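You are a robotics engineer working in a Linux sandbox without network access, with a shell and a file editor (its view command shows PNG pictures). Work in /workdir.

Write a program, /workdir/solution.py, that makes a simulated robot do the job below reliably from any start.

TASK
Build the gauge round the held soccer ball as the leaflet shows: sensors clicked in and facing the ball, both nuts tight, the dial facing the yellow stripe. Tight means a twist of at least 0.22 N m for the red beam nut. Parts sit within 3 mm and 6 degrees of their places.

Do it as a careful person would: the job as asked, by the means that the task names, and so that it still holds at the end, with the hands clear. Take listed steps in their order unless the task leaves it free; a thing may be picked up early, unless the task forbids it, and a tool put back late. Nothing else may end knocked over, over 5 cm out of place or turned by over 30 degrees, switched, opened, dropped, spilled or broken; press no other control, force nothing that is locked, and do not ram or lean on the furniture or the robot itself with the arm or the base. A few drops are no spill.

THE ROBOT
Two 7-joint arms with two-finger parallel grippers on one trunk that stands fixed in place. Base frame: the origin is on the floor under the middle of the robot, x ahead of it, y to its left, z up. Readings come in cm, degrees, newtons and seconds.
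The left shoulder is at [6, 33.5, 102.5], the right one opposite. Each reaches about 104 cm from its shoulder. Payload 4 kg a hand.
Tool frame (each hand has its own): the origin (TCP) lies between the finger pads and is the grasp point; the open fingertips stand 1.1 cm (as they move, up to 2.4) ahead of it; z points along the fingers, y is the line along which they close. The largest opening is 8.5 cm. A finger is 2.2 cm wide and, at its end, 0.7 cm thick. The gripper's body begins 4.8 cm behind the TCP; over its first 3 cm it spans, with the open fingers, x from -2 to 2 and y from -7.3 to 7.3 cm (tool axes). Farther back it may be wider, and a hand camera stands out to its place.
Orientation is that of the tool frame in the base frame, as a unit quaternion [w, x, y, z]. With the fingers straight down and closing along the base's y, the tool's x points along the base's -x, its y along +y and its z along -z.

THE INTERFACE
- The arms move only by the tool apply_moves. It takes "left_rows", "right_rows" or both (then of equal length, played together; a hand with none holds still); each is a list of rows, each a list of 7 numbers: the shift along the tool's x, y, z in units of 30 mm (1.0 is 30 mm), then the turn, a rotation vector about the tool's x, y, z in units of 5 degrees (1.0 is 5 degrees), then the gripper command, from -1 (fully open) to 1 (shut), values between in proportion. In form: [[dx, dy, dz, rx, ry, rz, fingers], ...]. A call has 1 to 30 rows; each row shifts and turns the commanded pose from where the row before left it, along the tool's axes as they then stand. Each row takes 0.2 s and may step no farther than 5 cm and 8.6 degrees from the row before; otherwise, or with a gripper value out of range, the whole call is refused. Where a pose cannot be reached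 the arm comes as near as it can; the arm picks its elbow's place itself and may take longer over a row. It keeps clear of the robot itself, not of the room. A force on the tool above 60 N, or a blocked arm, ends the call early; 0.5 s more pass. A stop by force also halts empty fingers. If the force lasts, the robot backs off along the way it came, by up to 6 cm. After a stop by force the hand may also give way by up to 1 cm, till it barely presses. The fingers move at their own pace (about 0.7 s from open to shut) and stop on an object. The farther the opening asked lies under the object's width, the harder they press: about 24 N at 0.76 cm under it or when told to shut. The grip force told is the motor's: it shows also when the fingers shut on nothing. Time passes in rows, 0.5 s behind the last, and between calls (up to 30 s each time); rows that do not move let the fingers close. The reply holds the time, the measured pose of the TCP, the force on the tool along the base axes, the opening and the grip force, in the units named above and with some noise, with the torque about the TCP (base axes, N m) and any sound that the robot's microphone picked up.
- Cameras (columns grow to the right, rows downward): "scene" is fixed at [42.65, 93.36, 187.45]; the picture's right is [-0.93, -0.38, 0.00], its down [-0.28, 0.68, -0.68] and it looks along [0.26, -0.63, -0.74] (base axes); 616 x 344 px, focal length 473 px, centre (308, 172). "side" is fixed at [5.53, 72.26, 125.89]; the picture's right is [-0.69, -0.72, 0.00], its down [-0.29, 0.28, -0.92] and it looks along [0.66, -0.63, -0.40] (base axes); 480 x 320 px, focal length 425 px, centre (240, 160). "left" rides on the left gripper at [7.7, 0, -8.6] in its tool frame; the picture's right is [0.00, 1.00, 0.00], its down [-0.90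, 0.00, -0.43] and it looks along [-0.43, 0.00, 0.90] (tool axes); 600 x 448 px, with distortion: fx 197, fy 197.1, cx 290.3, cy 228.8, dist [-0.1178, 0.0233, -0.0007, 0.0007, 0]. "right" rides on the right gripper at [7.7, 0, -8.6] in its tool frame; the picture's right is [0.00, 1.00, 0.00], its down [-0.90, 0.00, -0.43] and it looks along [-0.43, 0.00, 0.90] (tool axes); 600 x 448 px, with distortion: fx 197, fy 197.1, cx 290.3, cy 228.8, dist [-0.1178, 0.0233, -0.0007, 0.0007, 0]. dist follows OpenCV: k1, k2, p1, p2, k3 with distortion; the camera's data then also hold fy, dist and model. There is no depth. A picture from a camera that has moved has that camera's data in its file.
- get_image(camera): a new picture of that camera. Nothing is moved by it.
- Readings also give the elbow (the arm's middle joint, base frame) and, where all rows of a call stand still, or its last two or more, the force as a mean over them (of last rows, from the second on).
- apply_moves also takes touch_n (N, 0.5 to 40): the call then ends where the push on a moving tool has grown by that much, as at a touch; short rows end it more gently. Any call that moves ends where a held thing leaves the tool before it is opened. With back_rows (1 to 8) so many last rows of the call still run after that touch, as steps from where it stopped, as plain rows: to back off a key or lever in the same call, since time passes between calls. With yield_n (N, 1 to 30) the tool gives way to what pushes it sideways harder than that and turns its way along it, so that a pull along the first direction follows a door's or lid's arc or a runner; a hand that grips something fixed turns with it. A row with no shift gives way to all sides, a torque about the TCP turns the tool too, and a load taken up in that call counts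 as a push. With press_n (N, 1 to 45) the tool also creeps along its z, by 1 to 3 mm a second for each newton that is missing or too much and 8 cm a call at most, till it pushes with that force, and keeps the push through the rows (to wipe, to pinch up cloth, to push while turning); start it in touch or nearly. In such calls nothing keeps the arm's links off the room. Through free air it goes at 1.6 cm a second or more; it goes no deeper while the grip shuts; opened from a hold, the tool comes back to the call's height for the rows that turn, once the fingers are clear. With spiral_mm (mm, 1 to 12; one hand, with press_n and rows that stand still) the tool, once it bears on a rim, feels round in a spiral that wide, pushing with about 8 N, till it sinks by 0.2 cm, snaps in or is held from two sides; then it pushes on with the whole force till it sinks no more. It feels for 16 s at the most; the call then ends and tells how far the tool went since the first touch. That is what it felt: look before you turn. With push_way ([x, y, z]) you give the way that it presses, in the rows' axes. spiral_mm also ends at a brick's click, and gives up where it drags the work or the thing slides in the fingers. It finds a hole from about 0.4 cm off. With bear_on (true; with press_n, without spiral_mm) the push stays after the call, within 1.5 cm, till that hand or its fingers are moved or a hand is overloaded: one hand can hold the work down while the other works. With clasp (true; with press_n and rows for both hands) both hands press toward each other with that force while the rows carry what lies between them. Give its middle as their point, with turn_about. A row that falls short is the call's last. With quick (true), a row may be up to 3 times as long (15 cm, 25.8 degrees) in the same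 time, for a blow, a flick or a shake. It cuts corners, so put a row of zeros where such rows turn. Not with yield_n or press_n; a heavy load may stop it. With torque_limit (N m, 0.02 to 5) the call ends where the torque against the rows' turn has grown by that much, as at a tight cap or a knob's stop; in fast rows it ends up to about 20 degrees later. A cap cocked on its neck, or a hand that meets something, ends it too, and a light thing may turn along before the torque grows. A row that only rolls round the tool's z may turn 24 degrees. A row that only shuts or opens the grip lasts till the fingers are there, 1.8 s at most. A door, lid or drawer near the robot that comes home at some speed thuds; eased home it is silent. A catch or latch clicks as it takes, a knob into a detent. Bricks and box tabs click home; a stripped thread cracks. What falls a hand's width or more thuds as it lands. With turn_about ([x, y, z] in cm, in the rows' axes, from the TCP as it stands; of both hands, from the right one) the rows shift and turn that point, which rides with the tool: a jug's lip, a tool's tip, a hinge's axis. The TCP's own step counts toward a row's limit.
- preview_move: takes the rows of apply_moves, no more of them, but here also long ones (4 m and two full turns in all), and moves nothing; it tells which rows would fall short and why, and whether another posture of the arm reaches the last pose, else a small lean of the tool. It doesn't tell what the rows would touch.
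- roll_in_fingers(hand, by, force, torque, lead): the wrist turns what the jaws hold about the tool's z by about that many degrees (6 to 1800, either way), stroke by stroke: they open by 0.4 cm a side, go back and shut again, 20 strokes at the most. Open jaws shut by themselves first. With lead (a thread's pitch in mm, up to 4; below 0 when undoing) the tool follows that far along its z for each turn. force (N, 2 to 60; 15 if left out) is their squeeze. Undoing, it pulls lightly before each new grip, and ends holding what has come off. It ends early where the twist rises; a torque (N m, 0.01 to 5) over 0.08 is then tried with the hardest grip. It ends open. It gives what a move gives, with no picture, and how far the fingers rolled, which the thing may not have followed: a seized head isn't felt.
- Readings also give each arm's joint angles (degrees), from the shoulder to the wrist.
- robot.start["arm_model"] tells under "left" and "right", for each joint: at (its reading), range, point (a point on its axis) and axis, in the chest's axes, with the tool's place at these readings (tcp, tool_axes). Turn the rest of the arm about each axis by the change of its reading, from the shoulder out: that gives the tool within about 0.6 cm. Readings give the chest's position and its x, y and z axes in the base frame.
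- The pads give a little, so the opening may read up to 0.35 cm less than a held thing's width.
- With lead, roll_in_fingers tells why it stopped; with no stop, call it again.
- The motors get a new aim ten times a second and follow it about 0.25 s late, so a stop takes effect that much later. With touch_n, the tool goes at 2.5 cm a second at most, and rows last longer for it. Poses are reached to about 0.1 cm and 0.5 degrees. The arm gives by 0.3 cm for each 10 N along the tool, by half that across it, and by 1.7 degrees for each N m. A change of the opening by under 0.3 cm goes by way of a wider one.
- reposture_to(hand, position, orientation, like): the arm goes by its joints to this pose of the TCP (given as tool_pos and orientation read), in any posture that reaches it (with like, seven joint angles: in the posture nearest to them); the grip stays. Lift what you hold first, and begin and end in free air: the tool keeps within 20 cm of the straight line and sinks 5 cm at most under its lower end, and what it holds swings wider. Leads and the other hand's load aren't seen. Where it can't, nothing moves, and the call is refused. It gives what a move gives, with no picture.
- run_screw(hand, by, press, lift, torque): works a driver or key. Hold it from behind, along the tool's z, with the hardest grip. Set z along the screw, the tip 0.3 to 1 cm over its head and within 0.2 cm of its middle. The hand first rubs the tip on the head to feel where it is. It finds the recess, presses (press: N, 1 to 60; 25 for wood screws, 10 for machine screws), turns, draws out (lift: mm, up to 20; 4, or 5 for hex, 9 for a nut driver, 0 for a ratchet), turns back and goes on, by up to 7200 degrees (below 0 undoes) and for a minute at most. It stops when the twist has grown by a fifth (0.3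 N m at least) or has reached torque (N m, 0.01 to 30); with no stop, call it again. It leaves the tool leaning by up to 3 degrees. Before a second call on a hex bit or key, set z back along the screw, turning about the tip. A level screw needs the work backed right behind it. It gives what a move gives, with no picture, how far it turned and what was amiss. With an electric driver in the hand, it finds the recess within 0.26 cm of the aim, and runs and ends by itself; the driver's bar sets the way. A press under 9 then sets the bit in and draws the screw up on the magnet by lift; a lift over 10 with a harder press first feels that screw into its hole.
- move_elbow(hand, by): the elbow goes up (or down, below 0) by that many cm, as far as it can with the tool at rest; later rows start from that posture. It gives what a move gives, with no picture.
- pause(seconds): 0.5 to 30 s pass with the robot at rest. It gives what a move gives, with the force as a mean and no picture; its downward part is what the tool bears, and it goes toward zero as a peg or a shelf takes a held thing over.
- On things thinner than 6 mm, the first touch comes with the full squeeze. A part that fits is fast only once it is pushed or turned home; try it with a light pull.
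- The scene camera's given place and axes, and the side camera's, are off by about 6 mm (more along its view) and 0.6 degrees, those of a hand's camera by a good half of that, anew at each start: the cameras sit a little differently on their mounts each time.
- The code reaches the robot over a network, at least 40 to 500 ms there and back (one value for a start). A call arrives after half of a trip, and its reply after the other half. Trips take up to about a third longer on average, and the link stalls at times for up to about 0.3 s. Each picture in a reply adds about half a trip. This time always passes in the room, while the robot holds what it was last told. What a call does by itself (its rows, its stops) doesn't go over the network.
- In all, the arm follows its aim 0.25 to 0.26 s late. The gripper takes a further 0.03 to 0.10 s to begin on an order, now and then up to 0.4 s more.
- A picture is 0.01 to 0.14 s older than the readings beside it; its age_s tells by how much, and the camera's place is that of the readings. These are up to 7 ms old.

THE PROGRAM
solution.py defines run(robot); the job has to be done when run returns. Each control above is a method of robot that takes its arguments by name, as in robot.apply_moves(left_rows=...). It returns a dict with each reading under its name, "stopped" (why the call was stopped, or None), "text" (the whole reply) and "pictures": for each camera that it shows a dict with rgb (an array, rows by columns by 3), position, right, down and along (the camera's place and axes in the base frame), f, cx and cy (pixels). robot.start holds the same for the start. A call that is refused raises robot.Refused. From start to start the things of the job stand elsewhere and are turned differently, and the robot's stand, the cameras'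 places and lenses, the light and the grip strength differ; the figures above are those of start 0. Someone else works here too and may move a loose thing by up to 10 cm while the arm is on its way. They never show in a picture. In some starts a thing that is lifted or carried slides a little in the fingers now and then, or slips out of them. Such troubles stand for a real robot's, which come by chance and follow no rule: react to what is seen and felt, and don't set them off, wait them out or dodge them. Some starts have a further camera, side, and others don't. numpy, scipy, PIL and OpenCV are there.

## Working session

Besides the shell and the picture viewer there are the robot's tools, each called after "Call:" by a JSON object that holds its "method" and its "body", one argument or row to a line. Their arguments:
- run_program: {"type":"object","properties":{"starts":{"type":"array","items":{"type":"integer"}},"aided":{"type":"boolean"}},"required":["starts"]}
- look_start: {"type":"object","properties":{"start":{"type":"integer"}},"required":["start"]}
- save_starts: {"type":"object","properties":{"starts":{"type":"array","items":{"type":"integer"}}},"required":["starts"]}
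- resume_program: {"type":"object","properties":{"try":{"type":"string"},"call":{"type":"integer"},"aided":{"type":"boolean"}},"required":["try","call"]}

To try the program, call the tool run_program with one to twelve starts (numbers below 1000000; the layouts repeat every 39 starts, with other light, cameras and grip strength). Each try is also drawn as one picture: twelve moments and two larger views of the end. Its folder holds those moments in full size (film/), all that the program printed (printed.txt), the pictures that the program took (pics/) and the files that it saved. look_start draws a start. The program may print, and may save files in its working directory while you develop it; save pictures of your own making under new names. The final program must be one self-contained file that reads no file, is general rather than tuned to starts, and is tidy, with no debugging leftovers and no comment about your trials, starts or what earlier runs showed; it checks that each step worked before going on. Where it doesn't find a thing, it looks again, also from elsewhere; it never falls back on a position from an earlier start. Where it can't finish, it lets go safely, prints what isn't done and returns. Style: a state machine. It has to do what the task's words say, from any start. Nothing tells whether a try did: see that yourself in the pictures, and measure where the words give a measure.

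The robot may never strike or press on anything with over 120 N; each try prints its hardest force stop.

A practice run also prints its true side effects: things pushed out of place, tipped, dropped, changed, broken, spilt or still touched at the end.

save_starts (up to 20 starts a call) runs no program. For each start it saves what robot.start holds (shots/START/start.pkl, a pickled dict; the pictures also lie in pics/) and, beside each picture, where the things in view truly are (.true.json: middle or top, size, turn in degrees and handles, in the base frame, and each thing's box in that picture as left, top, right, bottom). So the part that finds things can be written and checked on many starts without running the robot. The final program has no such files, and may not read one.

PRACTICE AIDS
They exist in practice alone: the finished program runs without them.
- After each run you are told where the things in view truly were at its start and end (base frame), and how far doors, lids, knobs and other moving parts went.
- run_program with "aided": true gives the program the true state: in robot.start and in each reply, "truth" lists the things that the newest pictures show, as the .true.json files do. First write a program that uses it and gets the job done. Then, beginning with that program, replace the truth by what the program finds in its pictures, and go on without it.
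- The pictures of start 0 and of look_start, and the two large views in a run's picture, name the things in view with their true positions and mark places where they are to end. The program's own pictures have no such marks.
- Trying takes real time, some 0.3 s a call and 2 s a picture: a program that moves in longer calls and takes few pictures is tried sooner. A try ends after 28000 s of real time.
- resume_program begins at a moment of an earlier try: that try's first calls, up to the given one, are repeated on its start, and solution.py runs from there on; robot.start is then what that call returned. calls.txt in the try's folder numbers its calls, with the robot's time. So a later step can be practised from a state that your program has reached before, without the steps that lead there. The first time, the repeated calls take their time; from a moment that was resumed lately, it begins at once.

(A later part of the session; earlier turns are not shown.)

```bash
kill -- -$(cat /tmp/bash_jobs.1000/7439ccb73c06/pid) 2>/dev/null; pkill -f fake.py; sleep 1; ps aux | grep python | head; head -c 5000 /tmp/bash_jobs.1000/7439ccb73c06/stdout; cd /workdir; wc -l src/* *.py
```

```text
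agent     2328 99.3  0.0      0     0 ?        Z    20:12  10:20 [python3.13] <defunct>
agent     2354  0.0  0.0   4148  2552 ?        R    20:22   0:00 grep python
== /survey cpu 2
== /take_stock cpu 2
== right post/plan cpu 2
plan True left 2.76 p[71.7 16.9 76.9] yaw-19 pitch0 camup 4.80 -> p[ 70.4 -27.3  89.2] yaw-0 pitch90 camup 4.80
== right post/approach cpu 7
== left post/plan cpu 9
plan True left 2.63 p[67.7 26.9 76.9] yaw-26 pitch0 camup 4.80 -> p[71.8  9.1 89.2] yaw-90 pitch90 camup 4.80
== left post/approach cpu 12
== right spacer/plan cpu 13
plan True right 3.08 p[ 80.9 -43.4  79.2] yaw-10 pitch60 camup 5.00 -> p[ 71.2 -27.3  85.4] yaw-0 pitch60 camup 5.80
== right spacer/approach cpu 16
== left spacer/plan cpu 17
plan False right 2.25 p[ 82.8 -37.2  79.3] yaw61 pitch40 camdown 5.80 -> p[ 56.7 -18.8  79.3] yaw-30 pitch40 camdown 5.80
== left spacer/approach cpu 25
== left spacer/plan cpu 26
plan True left 2.36 p[ 56.3 -18.6  77.8] yaw-30 pitch80 camdown 5.80 -> p[71.   7.7 84. ] yaw0 pitch80 camdown 5.80
== left spacer/approach cpu 29
== right carrier/plan cpu 30
plan False right 2.47 p[ 67.9 -38.9  76.8] yaw-87 pitch0 camdown 6.20 -> p[ 55.8 -18.3  76.8] yaw-30 pitch0 camdown 6.20
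== right carrier/approach cpu 34
== right carrier/plan cpu 35
plan False left 2.12 p[ 55.4 -18.1  76.7] yaw-30 pitch70 camup 6.20 -> p[ 55.4 -18.1  76.7] yaw-30 pitch70 camup 6.20
== right carrier/approach cpu 41
== right carrier/plan cpu 42
plan False left 2.12 p[ 55.4 -18.1  76.7] yaw-30 pitch70 camup 6.20 -> p[ 55.4 -18.1  76.7] yaw-30 pitch70 camup 6.20
== right carrier/approach cpu 48
== right carrier/plan cpu 48
plan False left 2.12 p[ 55.4 -18.1  76.7] yaw-30 pitch70 camup 6.20 -> p[ 55.4 -18.1  76.7] yaw-30 pitch70 camup 6.20
== right carrier/approach cpu 54
== right carrier/plan cpu 54
plan False left 2.12 p[ 55.4 -18.1  76.7] yaw-30 pitch70 camup 6.20 -> p[ 55.4 -18.1  76.7] yaw-30 pitch70 camup 6.20
== right carrier/approach cpu 60
== right carrier/plan cpu 61
plan False left 2.12 p[ 55.4 -18.1  76.7] yaw-30 pitch70 camup 6.20 -> p[ 55.4 -18.1  76.7] yaw-30 pitch70 camup 6.20
== right carrier/approach cpu 67
== right carrier/plan cpu 67
plan False left 2.12 p[ 55.4 -18.1  76.7] yaw-30 pitch70 camup 6.20 -> p[ 55.4 -18.1  76.7] yaw-30 pitch70 camup 6.20
== right carrier/approach cpu 73
== right carrier/plan cpu 73
plan False left 2.12 p[ 55.4 -18.1  76.7] yaw-30 pitch70 camup 6.20 -> p[ 55.4 -18.1  76.7] yaw-30 pitch70 camup 6.20
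== right carrier/approach cpu 79
== right carrier/plan cpu 80
plan False left 2.12 p[ 55.4 -18.1  76.7] yaw-30 pitch70 camup 6.20 -> p[ 55.4 -18.1  76.7] yaw-30 pitch70 camup 6.20
== right carrier/approach cpu 85
== right carrier/plan cpu 86
plan False left 2.12 p[ 55.4 -18.1  76.7] yaw-30 pitch70 camup 6.20 -> p[ 55.4 -18.1  76.7] yaw-30 pitch70 camup 6.20
== right carrier/approach cpu 91
== right carrier/plan cpu 91
plan False left 2.12 p[ 55.4 -18.1  76.7] yaw-30 pitch70 camup 6.20 -> p[ 55.4 -18.1  76.7] yaw-30 pitch70 camup 6.20
== right carrier/approach cpu 97
== right carrier/plan cpu 97
plan False left 2.12 p[ 55.4 -18.1  76.7] yaw-30 pitch70 camup 6.20 -> p[ 55.4 -18.1  76.7] yaw-30 pitch70 camup 6.20
== right carrier/approach cpu 103
== right carrier/plan cpu 103
plan False left 2.12 p[ 55.4 -18.1  76.7] yaw-30 pitch70 camup 6.20 -> p[ 55.4 -18.1  76.7] yaw-30 pitch70 camup 6.20
== right carrier/approach cpu 109
== right carrier/plan cpu 109
plan False left 2.12 p[ 55.4 -18.1  76.7] yaw-30 pitch70 camup 6.20 -> p[ 55.4 -18.1  76.7] yaw-30 pitch70 camup 6.20
== right carrier/approach cpu 115
== right carrier/plan cpu 115
plan False left 2.12 p[ 55.4 -18.1  76.7] yaw-30 pitch70 camup 6.20 -> p[ 55.4 -18.1  76.7] yaw-30 pitch70 camup 6.20
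== right carrier/approach cpu 121
== right carrier/plan cpu 121
plan False left 2.12 p[ 55.4 -18.1  76.7] yaw-30 pitch70 camup 6.20 -> p[ 55.4 -18.1  76.7] yaw-30 pitch70 camup 6.20
== right carrier/approach cpu 127
== right carrier/plan cpu 127
plan False left 2.12 p[ 55.4 -18.1  76.7] yaw-30 pitch70 camup 6.20 -> p[ 55.4 -18.1  76.7] yaw-30 pitch70 camup 6.20
== right carrier/approach cpu 132
== right carrier/plan cpu 133
plan False left 2.12 p[ 55.4 -18.1  76.7] yaw-30 pitch70 camup 6.20 -> p[ 55.4 -18.1  76.7] yaw-30 pitch70 camup 6.20
== right carrier/approach cpu 138
== right carrier/plan cpu 138
plan False left 2.12 p[ 55.4 -18.1  76.7] yaw-30 pitch70 camup 6.20 -> p[ 55.4 -18.1  76.7] yaw-30 pitch70 camup 6.20
== right carrier/approach cpu 144
== right carrier/plan cpu 144
plan False left 2.12 p[ 55.4 -18.1  76.7] yaw-30 pitch70 camup 6.20 -> p[ 55.4 -18.1  76.7] yaw-30 pitch70 camup 6.20
== right carrier/approach cpu 150
== right carrier/plan cpu 150
plan False left 2.12 p[ 55.4 -18.1  76.7] yaw-30 pitch70 camup 6.20 -> p[ 55.4 -18.1  76.7] yaw-30 pitch70 camup 6.20
== right carrier/approach cpu 155
== right carrier/plan cpu 155
plan False left 2.12 p[ 55.4 -18.1  76.7] yaw-30 pitch70 camup 6.20 -> p[ 55.4 -18.1  76.7] yaw-30 pitch70 camup 6.20
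== right carrier/approach cpu 160
== right carrier/plan cpu 160
plan False left 2.12 p[ 55.4 -18.1  76.7] yaw-30 pitch70 camup 6.20 -> p[ 55.4 -18.1  76   228 src/a_geometry.py
   149 src/b_parts.py
   228 src/c_vision.py
   258 src/d_motion.py
   255 src/e_grips.py
   204 src/f_finding.py
   119 src/g_arm.py
   303 src/h_job.py
  1438 _all.py
    16 build.py
    61 dev.py
    61 devhead.py
    25 devlog.py
    91 exlib.py
    39 fake.py
  1815 solution.py
     9 t1.py
    26 t10.py
    17 t2.py
    15 t3.py
    36 t4.py
    39 t5.py
     9 t6.py
    17 t7.py
    34 t8.py
    16 t9.py
    55 tools.py
  5563 total
```

```bash
cd /workdir; cat src/a_geometry.py src/b_parts.py
```

```text
"""Builds the ball gauge round the held soccer ball, in the order of the leaflet.

Lengths are in cm, forces in N and angles in degrees unless a name says otherwise.
A pose is a 4 x 4 matrix that takes a part's or a tool's own axes to the base frame.
"""
import functools
import heapq
import itertools
import math

import cv2
import numpy as np
from scipy.spatial.transform import Rotation

cv2.setNumThreads(1)

# --------------------------------------------------------------------------- poses

UP = np.array([0.0, 0.0, 1.0])


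def shift(x=0.0, y=0.0, z=0.0):
    pose = np.eye(4)
    pose[:3, 3] = x, y, z
    return pose


def turn(x=0.0, y=0.0, z=0.0):
    """The pose that turns about the rotation vector (x, y, z)."""
    pose = np.eye(4)
    pose[:3, :3] = cv2.Rodrigues(np.radians([x, y, z], dtype=float))[0]
    return pose


def nudge(six):
    """The pose for three shifts and a rotation vector."""
    pose = turn(*six[3:])
    pose[:3, 3] = six[:3]
    return pose


def inverse(pose):
    back = np.eye(4)
    back[:3, :3] = pose[:3, :3].T
    back[:3, 3] = -pose[:3, :3].T @ pose[:3, 3]
    return back


def carry(pose, points):
    """Points under one pose, or under each of a stack of poses."""
    moved = points @ np.swapaxes(pose[..., :3, :3], -1, -2)
    return moved + (pose[:3, 3] if pose.ndim == 2 else pose[..., None, :3, 3])


def rotation_vector(pose):
    return np.degrees(Rotation.from_matrix(pose[:3, :3]).as_rotvec())


def apart(a, b):
    """The distance and the angle between two poses."""
    step = inverse(a) @ b
    return np.linalg.norm(step[:3, 3]), np.linalg.norm(rotation_vector(step))


def between(a, b, share):
    pose = a @ turn(*rotation_vector(inverse(a) @ b) * share)
    pose[:3, 3] = a[:3, 3] + (b[:3, 3] - a[:3, 3]) * share
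    return pose


def raised(pose, height):
    return shift(z=height) @ pose


def lean(pose):
    """How far a pose's z axis is from upright."""
    return math.degrees(math.acos(np.clip(pose[2, 2], -1, 1)))


def aim(yaw, pitch, camera_up=True):
    """Tool axes: fingers down, swung up by pitch toward the heading yaw, closing level."""
    return turn(z=yaw) @ turn(y=-pitch) @ turn(x=180) @ turn(z=0 if camera_up else 180)


def spins(step):
    return [turn(z=angle) for angle in range(0, 360, step)]


def ramp(value, low, high):
    return np.clip((value - low) / (high - low), 0, 1)


def unit(v):
    return v / np.maximum(np.linalg.norm(v, axis=-1, keepdims=True), 1e-9)


# --------------------------------------------------------------------------- shapes

def rectangle(x0, x1, y0, y1):
    return np.array([[x0, y0], [x1, y0], [x1, y1], [x0, y1]], float)


def square(half, x=0.0, y=0.0):
    return rectangle(x - half, x + half, y - half, y + half)


def circle(radius, x=0.0, y=0.0, sides=28):
    angle = np.arange(sides) * 2 * math.pi / sides
    radius = radius * 1.5 / (0.5 + math.cos(math.pi / sides))
    return np.c_[x + radius * np.cos(angle), y + radius * np.sin(angle)]


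class Shape:
    """A body made of prisms: edge samples for the cameras and boxes for keeping clear."""

    OUTLINE, CREASE, ROUND = 0, 1, 2

    def __init__(self, spacing=0.3):
        self.spacing = spacing
        self.points = self.tangents = self.normals_a = self.normals_b = np.zeros((0, 3))
        self.kinds = np.zeros(0, int)
        self.boxes = []
        self.telltales = np.zeros((0, 4))

    def edge(self, start, end, normal_a, normal_b, kind, frame):
        start, end = np.asarray(start, float), np.asarray(end, float)
        count = max(1, round(np.linalg.norm(end - start) / self.spacing))
        points = start + np.outer((np.arange(count) + 0.5) / count, end - start)
        self.points = np.r_[self.points, carry(frame, points)]
        for name, way in (("tangents", unit(end - start)), ("normals_a", normal_a), ("normals_b", normal_b)):
            setattr(self, name, np.r_[getattr(self, name), np.tile(frame[:3, :3] @ way, (count, 1))])
        self.kinds = np.r_[self.kinds, np.full(count, kind)]

    def prism(self, corners, bottom, top, frame=np.eye(4)):
        following = np.roll(corners, -1, axis=0)
        along = unit(following - corners)
        normals = np.c_[along[:, 1], -along[:, 0], np.zeros(len(corners))]
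        upright = self.ROUND if len(corners) > 8 else self.CREASE
        for i, (a, b) in enumerate(zip(corners, following)):
            self.edge([*a, top], [*b, top], normals[i], UP, self.CREASE, frame)
            self.edge([*a, bottom], [*b, bottom], normals[i], -UP, self.CREASE, frame)
            self.edge([*a, bottom], [*a, top], normals[i], normals[i - 1], upright, frame)
        return self.bulk(corners, bottom, top, frame)

    def bulk(self, corners, bottom, top, frame=np.eye(4)):
        """A box or cylinder that hides and blocks, with no edges to look for."""
        low, high = np.r_[corners.min(0), bottom], np.r_[corners.max(0), top]
        self.boxes.append((frame @ shift(*(low + high) / 2), (high - low) / 2, len(corners) > 8))
        return self

    def tell(self, inside, outside):
        """Points that must show the body's colour and points that must not; they tell its ends."""
        self.telltales = np.r_[np.c_[inside, np.ones(len(inside))], np.c_[outside, -np.ones(len(outside))]]
        return self

    def drop(self, unwanted):
        for name in ("points", "tangents", "normals_a", "normals_b", "kinds"):
            setattr(self, name, getattr(self, name)[~unwanted])
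        return self

    def balls(self):
        """The body as balls (x, y, z, radius)."""
        balls = []
        for frame, half, _ in self.boxes:
            counts = np.ceil(half / 0.8).astype(int)
            cells = itertools.product(*[(np.arange(n) * 2 + 1 - n) / n * h for n, h in zip(counts, half)])
            balls += [[*carry(frame, np.array(cell)), 1.15 * (half / counts).min()] for cell in cells]
        return np.array(balls)

    def outline(self, corners, height, facing=1, frame=np.eye(4)):
        """A hole's rim or a mark on a flat face."""
        for a, b in zip(corners, np.roll(corners, -1, axis=0)):
            self.edge([*a, height], [*b, height], facing * UP, facing * UP, self.OUTLINE, frame)
        return self


class Solids:
    """Boxes and cylinders in one frame."""

    def __init__(self, boxes):
        self.middles = np.array([pose[:3, 3] for pose, _, _ in boxes]).reshape(-1, 3)
        self.axes = np.array([pose[:3, :3] for pose, _, _ in boxes]).reshape(-1, 3, 3)
        self.halves = np.array([half for _, half, _ in boxes]).reshape(-1, 3)
        self.rounds = np.array([is_round for _, _, is_round in boxes], bool)

    def local(self, points):
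        return (points[None] - self.middles[:, None]) @ self.axes

    def distances(self, points):
        """For each solid and point, how far the point lies outside it."""
        out = np.abs(self.local(points))
        rim = np.hypot(out[self.rounds, :, 0], out[self.rounds, :, 1])
        out[self.rounds, :, 0], out[self.rounds, :, 1] = rim, 0
        out -= self.halves[:, None]
        inside = np.minimum(np.maximum(np.maximum(out[..., 0], out[..., 1]), out[..., 2]), 0)
        np.maximum(out, 0, out=out)
        return np.sqrt(np.einsum("ijk,ijk->ij", out, out)) + inside

    def hide(self, points, eye, grow):
        """Which points have one of the solids between them and the eye."""
        start = self.local(points)
        way = self.local(eye[None]) - start + 1e-9
        half = np.maximum(self.halves[:, None] + grow, 1e-3)
        one, other = (-half - start) / way, (half - start) / way
        enter, leave = np.minimum(one, other).max(-1), np.maximum(one, other).min(-1)
        if self.rounds.any():
            p, d, radius = start[self.rounds, :, :2], way[self.rounds, :, :2], half[self.rounds, :, 0]
            a, b = (d * d).sum(-1), (p * d).sum(-1)
            root = np.sqrt(np.maximum(b * b - a * ((p * p).sum(-1) - radius ** 2), 0))
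            enter[self.rounds] = np.maximum(enter[self.rounds], (-b - root) / a)
            leave[self.rounds] = np.minimum(leave[self.rounds], (-b + root) / a)
        return (np.maximum(enter, 0) < np.minimum(leave, 1)).any(0)


def placed(pose, boxes):
    return [(pose @ frame, half, is_round) for frame, half, is_round in boxes]


def bar(start, end, thickness, width):
    """A box between two points of the tool's y-z plane, width wide along the tool's x."""
    (y0, z0), (y1, z1) = start, end
    frame = shift(0, (y0 + y1) / 2, (z0 + z1) / 2) @ turn(x=math.degrees(math.atan2(y0 - y1, z1 - z0)))
    return frame, np.array([width, thickness, math.hypot(y1 - y0, z1 - z0)]) / 2, False


def box(x0, x1, y0, y1, z0, z1, is_round=False):
    low, high = np.array([x0, y0, z0], float), np.array([x1, y1, z1], float)
    return shift(*(low + high) / 2), (high - low) / 2, is_round


# --------------------------------------------------------------------------- the gripper

WIDEST = 8.54
PAD_LENGTH = 3.75


def fingertip(opening):
    """How far the fingertips stand ahead of the TCP."""
    return -3.3 + math.sqrt(5.75 ** 2 - (opening / 2 - 0.57) ** 2)


def finger_joints(opening):
    """In the tool's y-z plane: the pad's hinge, the knuckle and the end of the driving link."""
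    hinge = np.array([opening / 2 + 0.75, fingertip(opening) - 4.45])
    swing = math.radians(40) - math.asin((opening / 2 - 0.57) / 5.75)
    crank = np.array([3.06 + 3.4 * math.cos(swing - 0.2), -8.35 + 3.4 * math.sin(swing - 0.2)])
    return hinge, hinge + [1.8, -0.65], crank


def gripper_boxes(opening):
    """What of its own gripper a hand camera can have in its way, in tool axes."""
    half, tip = opening / 2, fingertip(opening)
    hinge, knuckle, crank = finger_joints(opening)
    finger = [box(-1.1, 1.1, half, half + 0.7, tip - PAD_LENGTH, tip),
              box(-0.7, 0.7, half + 0.7, half + 1.4, tip - PAD_LENGTH, tip - 0.7),
              box(-1.45, 1.45, half + 0.1, half + 3.1, tip - 5.4, tip - 3.8),
              bar((1.32, -7.75), hinge, 1.4, 3.9), bar(crank, knuckle, 1.4, 3.5)]
    return finger + placed(turn(z=180), finger) + [box(-1.9, 1.9, -3.2, 3.2, -10, -5.1)]


@functools.lru_cache(64)
def gripper_balls(opening):
    """The gripper, its camera and the wrist as balls (x, y, z, radius) in tool axes."""
    half, tip = opening / 2, fingertip(opening)
    hinge, knuckle, crank = finger_joints(opening)
    balls = [(x, half + 0.35, tip - s, 0.35) for x in (-0.8, 0, 0.8) for s in (0.3, 1.2, 2.2, 3.3)]
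    balls += [(x, half + 0.9, tip - s, 0.45) for x in (-0.25, 0.25) for s in (1.1, 2.0, 3.0)]
    balls += [(x, *at, 0.62) for x in (-0.85, 0, 0.85) for at in (hinge, (hinge + knuckle) / 2, knuckle)]
    for share in (0.25, 0.5, 0.75, 1.0):
        balls += [(x, *(knuckle + (crank - knuckle) * share), 0.7) for x in (-1.2, 0, 1.2)]
    for share in (0.25, 0.5, 0.75):
        balls += [(x, *(hinge + (np.array([1.32, -7.75]) - hinge) * share), 0.65) for x in (-1.35, 1.35)]
    balls += [(x, -y, z, r) for x, y, z, r in balls]
    balls += [(0, y, z, 2.0) for y, z in ((-1.2, -7.0), (1.2, -7.0), (-2.4, -8.8), (2.4, -8.8))]
    balls += [(x, y, -11.6, 1.8) for x, y in circle(2.3, sides=8)]
    balls += [(0, 0, -z, 4.4) for z in (14.5, 17, 19.5, 22)] + [(0, 0, -z, 5.4) for z in (25, 28)]
    balls += [(-4.7, y, z, 1.8) for y in (-0.8, 0.8) for z in (-9.3, -11.4)]
    balls += [(8.2, 0, -10.1, 2.4), (6.2, 0, -11.2, 1.2), (4.6, 0, -12.0, 1.2)]
    balls += [(x, y, -15.5, 2.1) for x in (5.0, 7.2) for y in (-4.3, -2.1, 0, 2.1, 4.3)]
    return np.array(balls)


# --------------------------------------------------------------------------- the gauge's parts
# Each part's own z points up when it is built in; its origin is where it bears on its seat.

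POST_REACH = 17.5       # from the ball's middle to either post
PLATE_THICKNESS = 1.2
SOCKET_HEIGHT = 5.0
POST_LENGTH = 28.0
STUD_LENGTH = 2.6
SPACER_HEIGHT = 6.0
CARRIER_HEIGHT = 2.6
SENSOR_REACH = 4.3      # from a post's axis to its sensor's peg
SENSOR_HEIGHT = 3.2
PEG_LENGTH = 1.0
BEAM_THICKNESS = 1.6
NUT_HEIGHT = 1.8
FLANGE_HEIGHT = 1.0
BUSH_SHANK = 1.4
DIAL_STEM = 3.6         # from the dial's shoulder down to the plunger's tip
DIAL_MIDDLE = 4.3       # from the shoulder up to the middle of the face
BALL_RADIUS = 11.0
BALL_HEIGHT = 14.9      # its middle over the plate
BLOCK_HEIGHT = 4.2      # the wooden block that the sensors and the dial come in
SENSOR_HOLES = (-6.0, -0.5)
DIAL_HOLE = 6.1


def base_shape():
    """Origin on the plate's top under the ball, y along it, the stripe on the side of -x."""
    shape = Shape(0.5).prism(rectangle(-6, 6, -22, 22), -PLATE_THICKNESS, 0)
    shape.outline(rectangle(-5.8, -5.2, -20, 20), 0)
    shape.drop((shape.points[:, 0] < -5.7) & (shape.points[:, 2] == 0))
    shape.spacing = 0.25
    for y in (-POST_REACH, POST_REACH):
        shape.prism(square(2.27, 0, y), 0, SOCKET_HEIGHT)
    return shape.bulk(circle(4.5), 0, 3).bulk(circle(10), 3, 8)


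def block_shape():
    return Shape().bulk(rectangle(-9.5, 9.5, -3, 3), -BLOCK_HEIGHT, 0)


def post_shape():
    shape = Shape(0.4).prism(square(1.48), 0, POST_LENGTH)
    shape.tell([(0, 0, z) for z in (0.6, 1.4, POST_LENGTH - 0.8, POST_LENGTH + 1.4, POST_LENGTH + 2.1)],
               [(0, 0, -1.6), (0, 0, -2.2)] + [(x, y, POST_LENGTH + 2) for x, y in square(1.1)])
    shape.spacing = 0.2
    return shape.prism(circle(0.4, sides=12), POST_LENGTH, POST_LENGTH + STUD_LENGTH)


def spacer_shape():
    shape = Shape().prism(square(1.97), 0, SPACER_HEIGHT)
    return shape.outline(square(1.56), SPACER_HEIGHT).outline(square(1.56), 0, -1)


def carrier_shape():
    shape = Shape().prism(square(2.18), 0, CARRIER_HEIGHT).prism(rectangle(2.1, 5.78, -1.4, 1.4), 0, CARRIER_HEIGHT)
    shape.outline(square(1.56), CARRIER_HEIGHT).outline(square(1.56), 0, -1)
    return shape.outline(rectangle(SENSOR_REACH - 0.65, SENSOR_REACH + 0.65, -0.45, 0.45), CARRIER_HEIGHT)


def sensor_shape():
    """The window and the arrow's point are on the side of +x."""
    shape = Shape(0.15).prism(rectangle(-1.13, 1.15, -0.83, 0.83), 0, SENSOR_HEIGHT)
    shape.outline(np.array([[-0.42, -0.63], [1.15, 0], [-0.42, 0.63]]), SENSOR_HEIGHT + 0.05)
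    return shape.bulk(rectangle(-0.6, 0.6, -0.4, 0.4), -PEG_LENGTH, 0)


def beam_shape():
    shape = Shape(0.4).prism(rectangle(-19.48, 19.48, -1.47, 1.47), 0, BEAM_THICKNESS)
    for x, radius in ((-POST_REACH, 0.58), (0, 0.88), (POST_REACH, 0.58)):
        shape.outline(circle(radius, x, sides=16), BEAM_THICKNESS)
    return shape.tell([(x, y, 0.8) for x in (-18.8, 18.8) for y in (-0.9, 0.9)],
                      [(x, y, 0.8) for x in (-20.8, 20.8) for y in (-0.9, 0.9)])


def nut_shape():
    shape = Shape().prism(circle(1.67), 0, NUT_HEIGHT)
    return shape.outline(circle(0.43, sides=12), NUT_HEIGHT).outline(circle(0.43, sides=12), 0, -1)


def bush_shape():
    shape = Shape().prism(circle(1.27), 0, FLANGE_HEIGHT).prism(circle(0.75), -BUSH_SHANK, 0)
    return shape.outline(circle(0.47, sides=12), FLANGE_HEIGHT)


def dial_shape():
    """The face is on the side of -x."""
    case = shift(z=DIAL_MIDDLE) @ turn(y=-90)
    shape = Shape().prism(circle(2.75, sides=48), -0.98, 0.98, case)
    shape.drop(np.isclose(shape.points[:, 0], -0.98)).outline(circle(2.53, sides=48), 1.03, frame=case)
    shape.bulk(circle(0.6), 0, 1.5).bulk(circle(0.4), -DIAL_STEM, 0)
    return shape.prism(circle(0.32, sides=12), DIAL_MIDDLE + 2.8, DIAL_MIDDLE + 3.8)


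BASE, BLOCK = base_shape(), block_shape()
```

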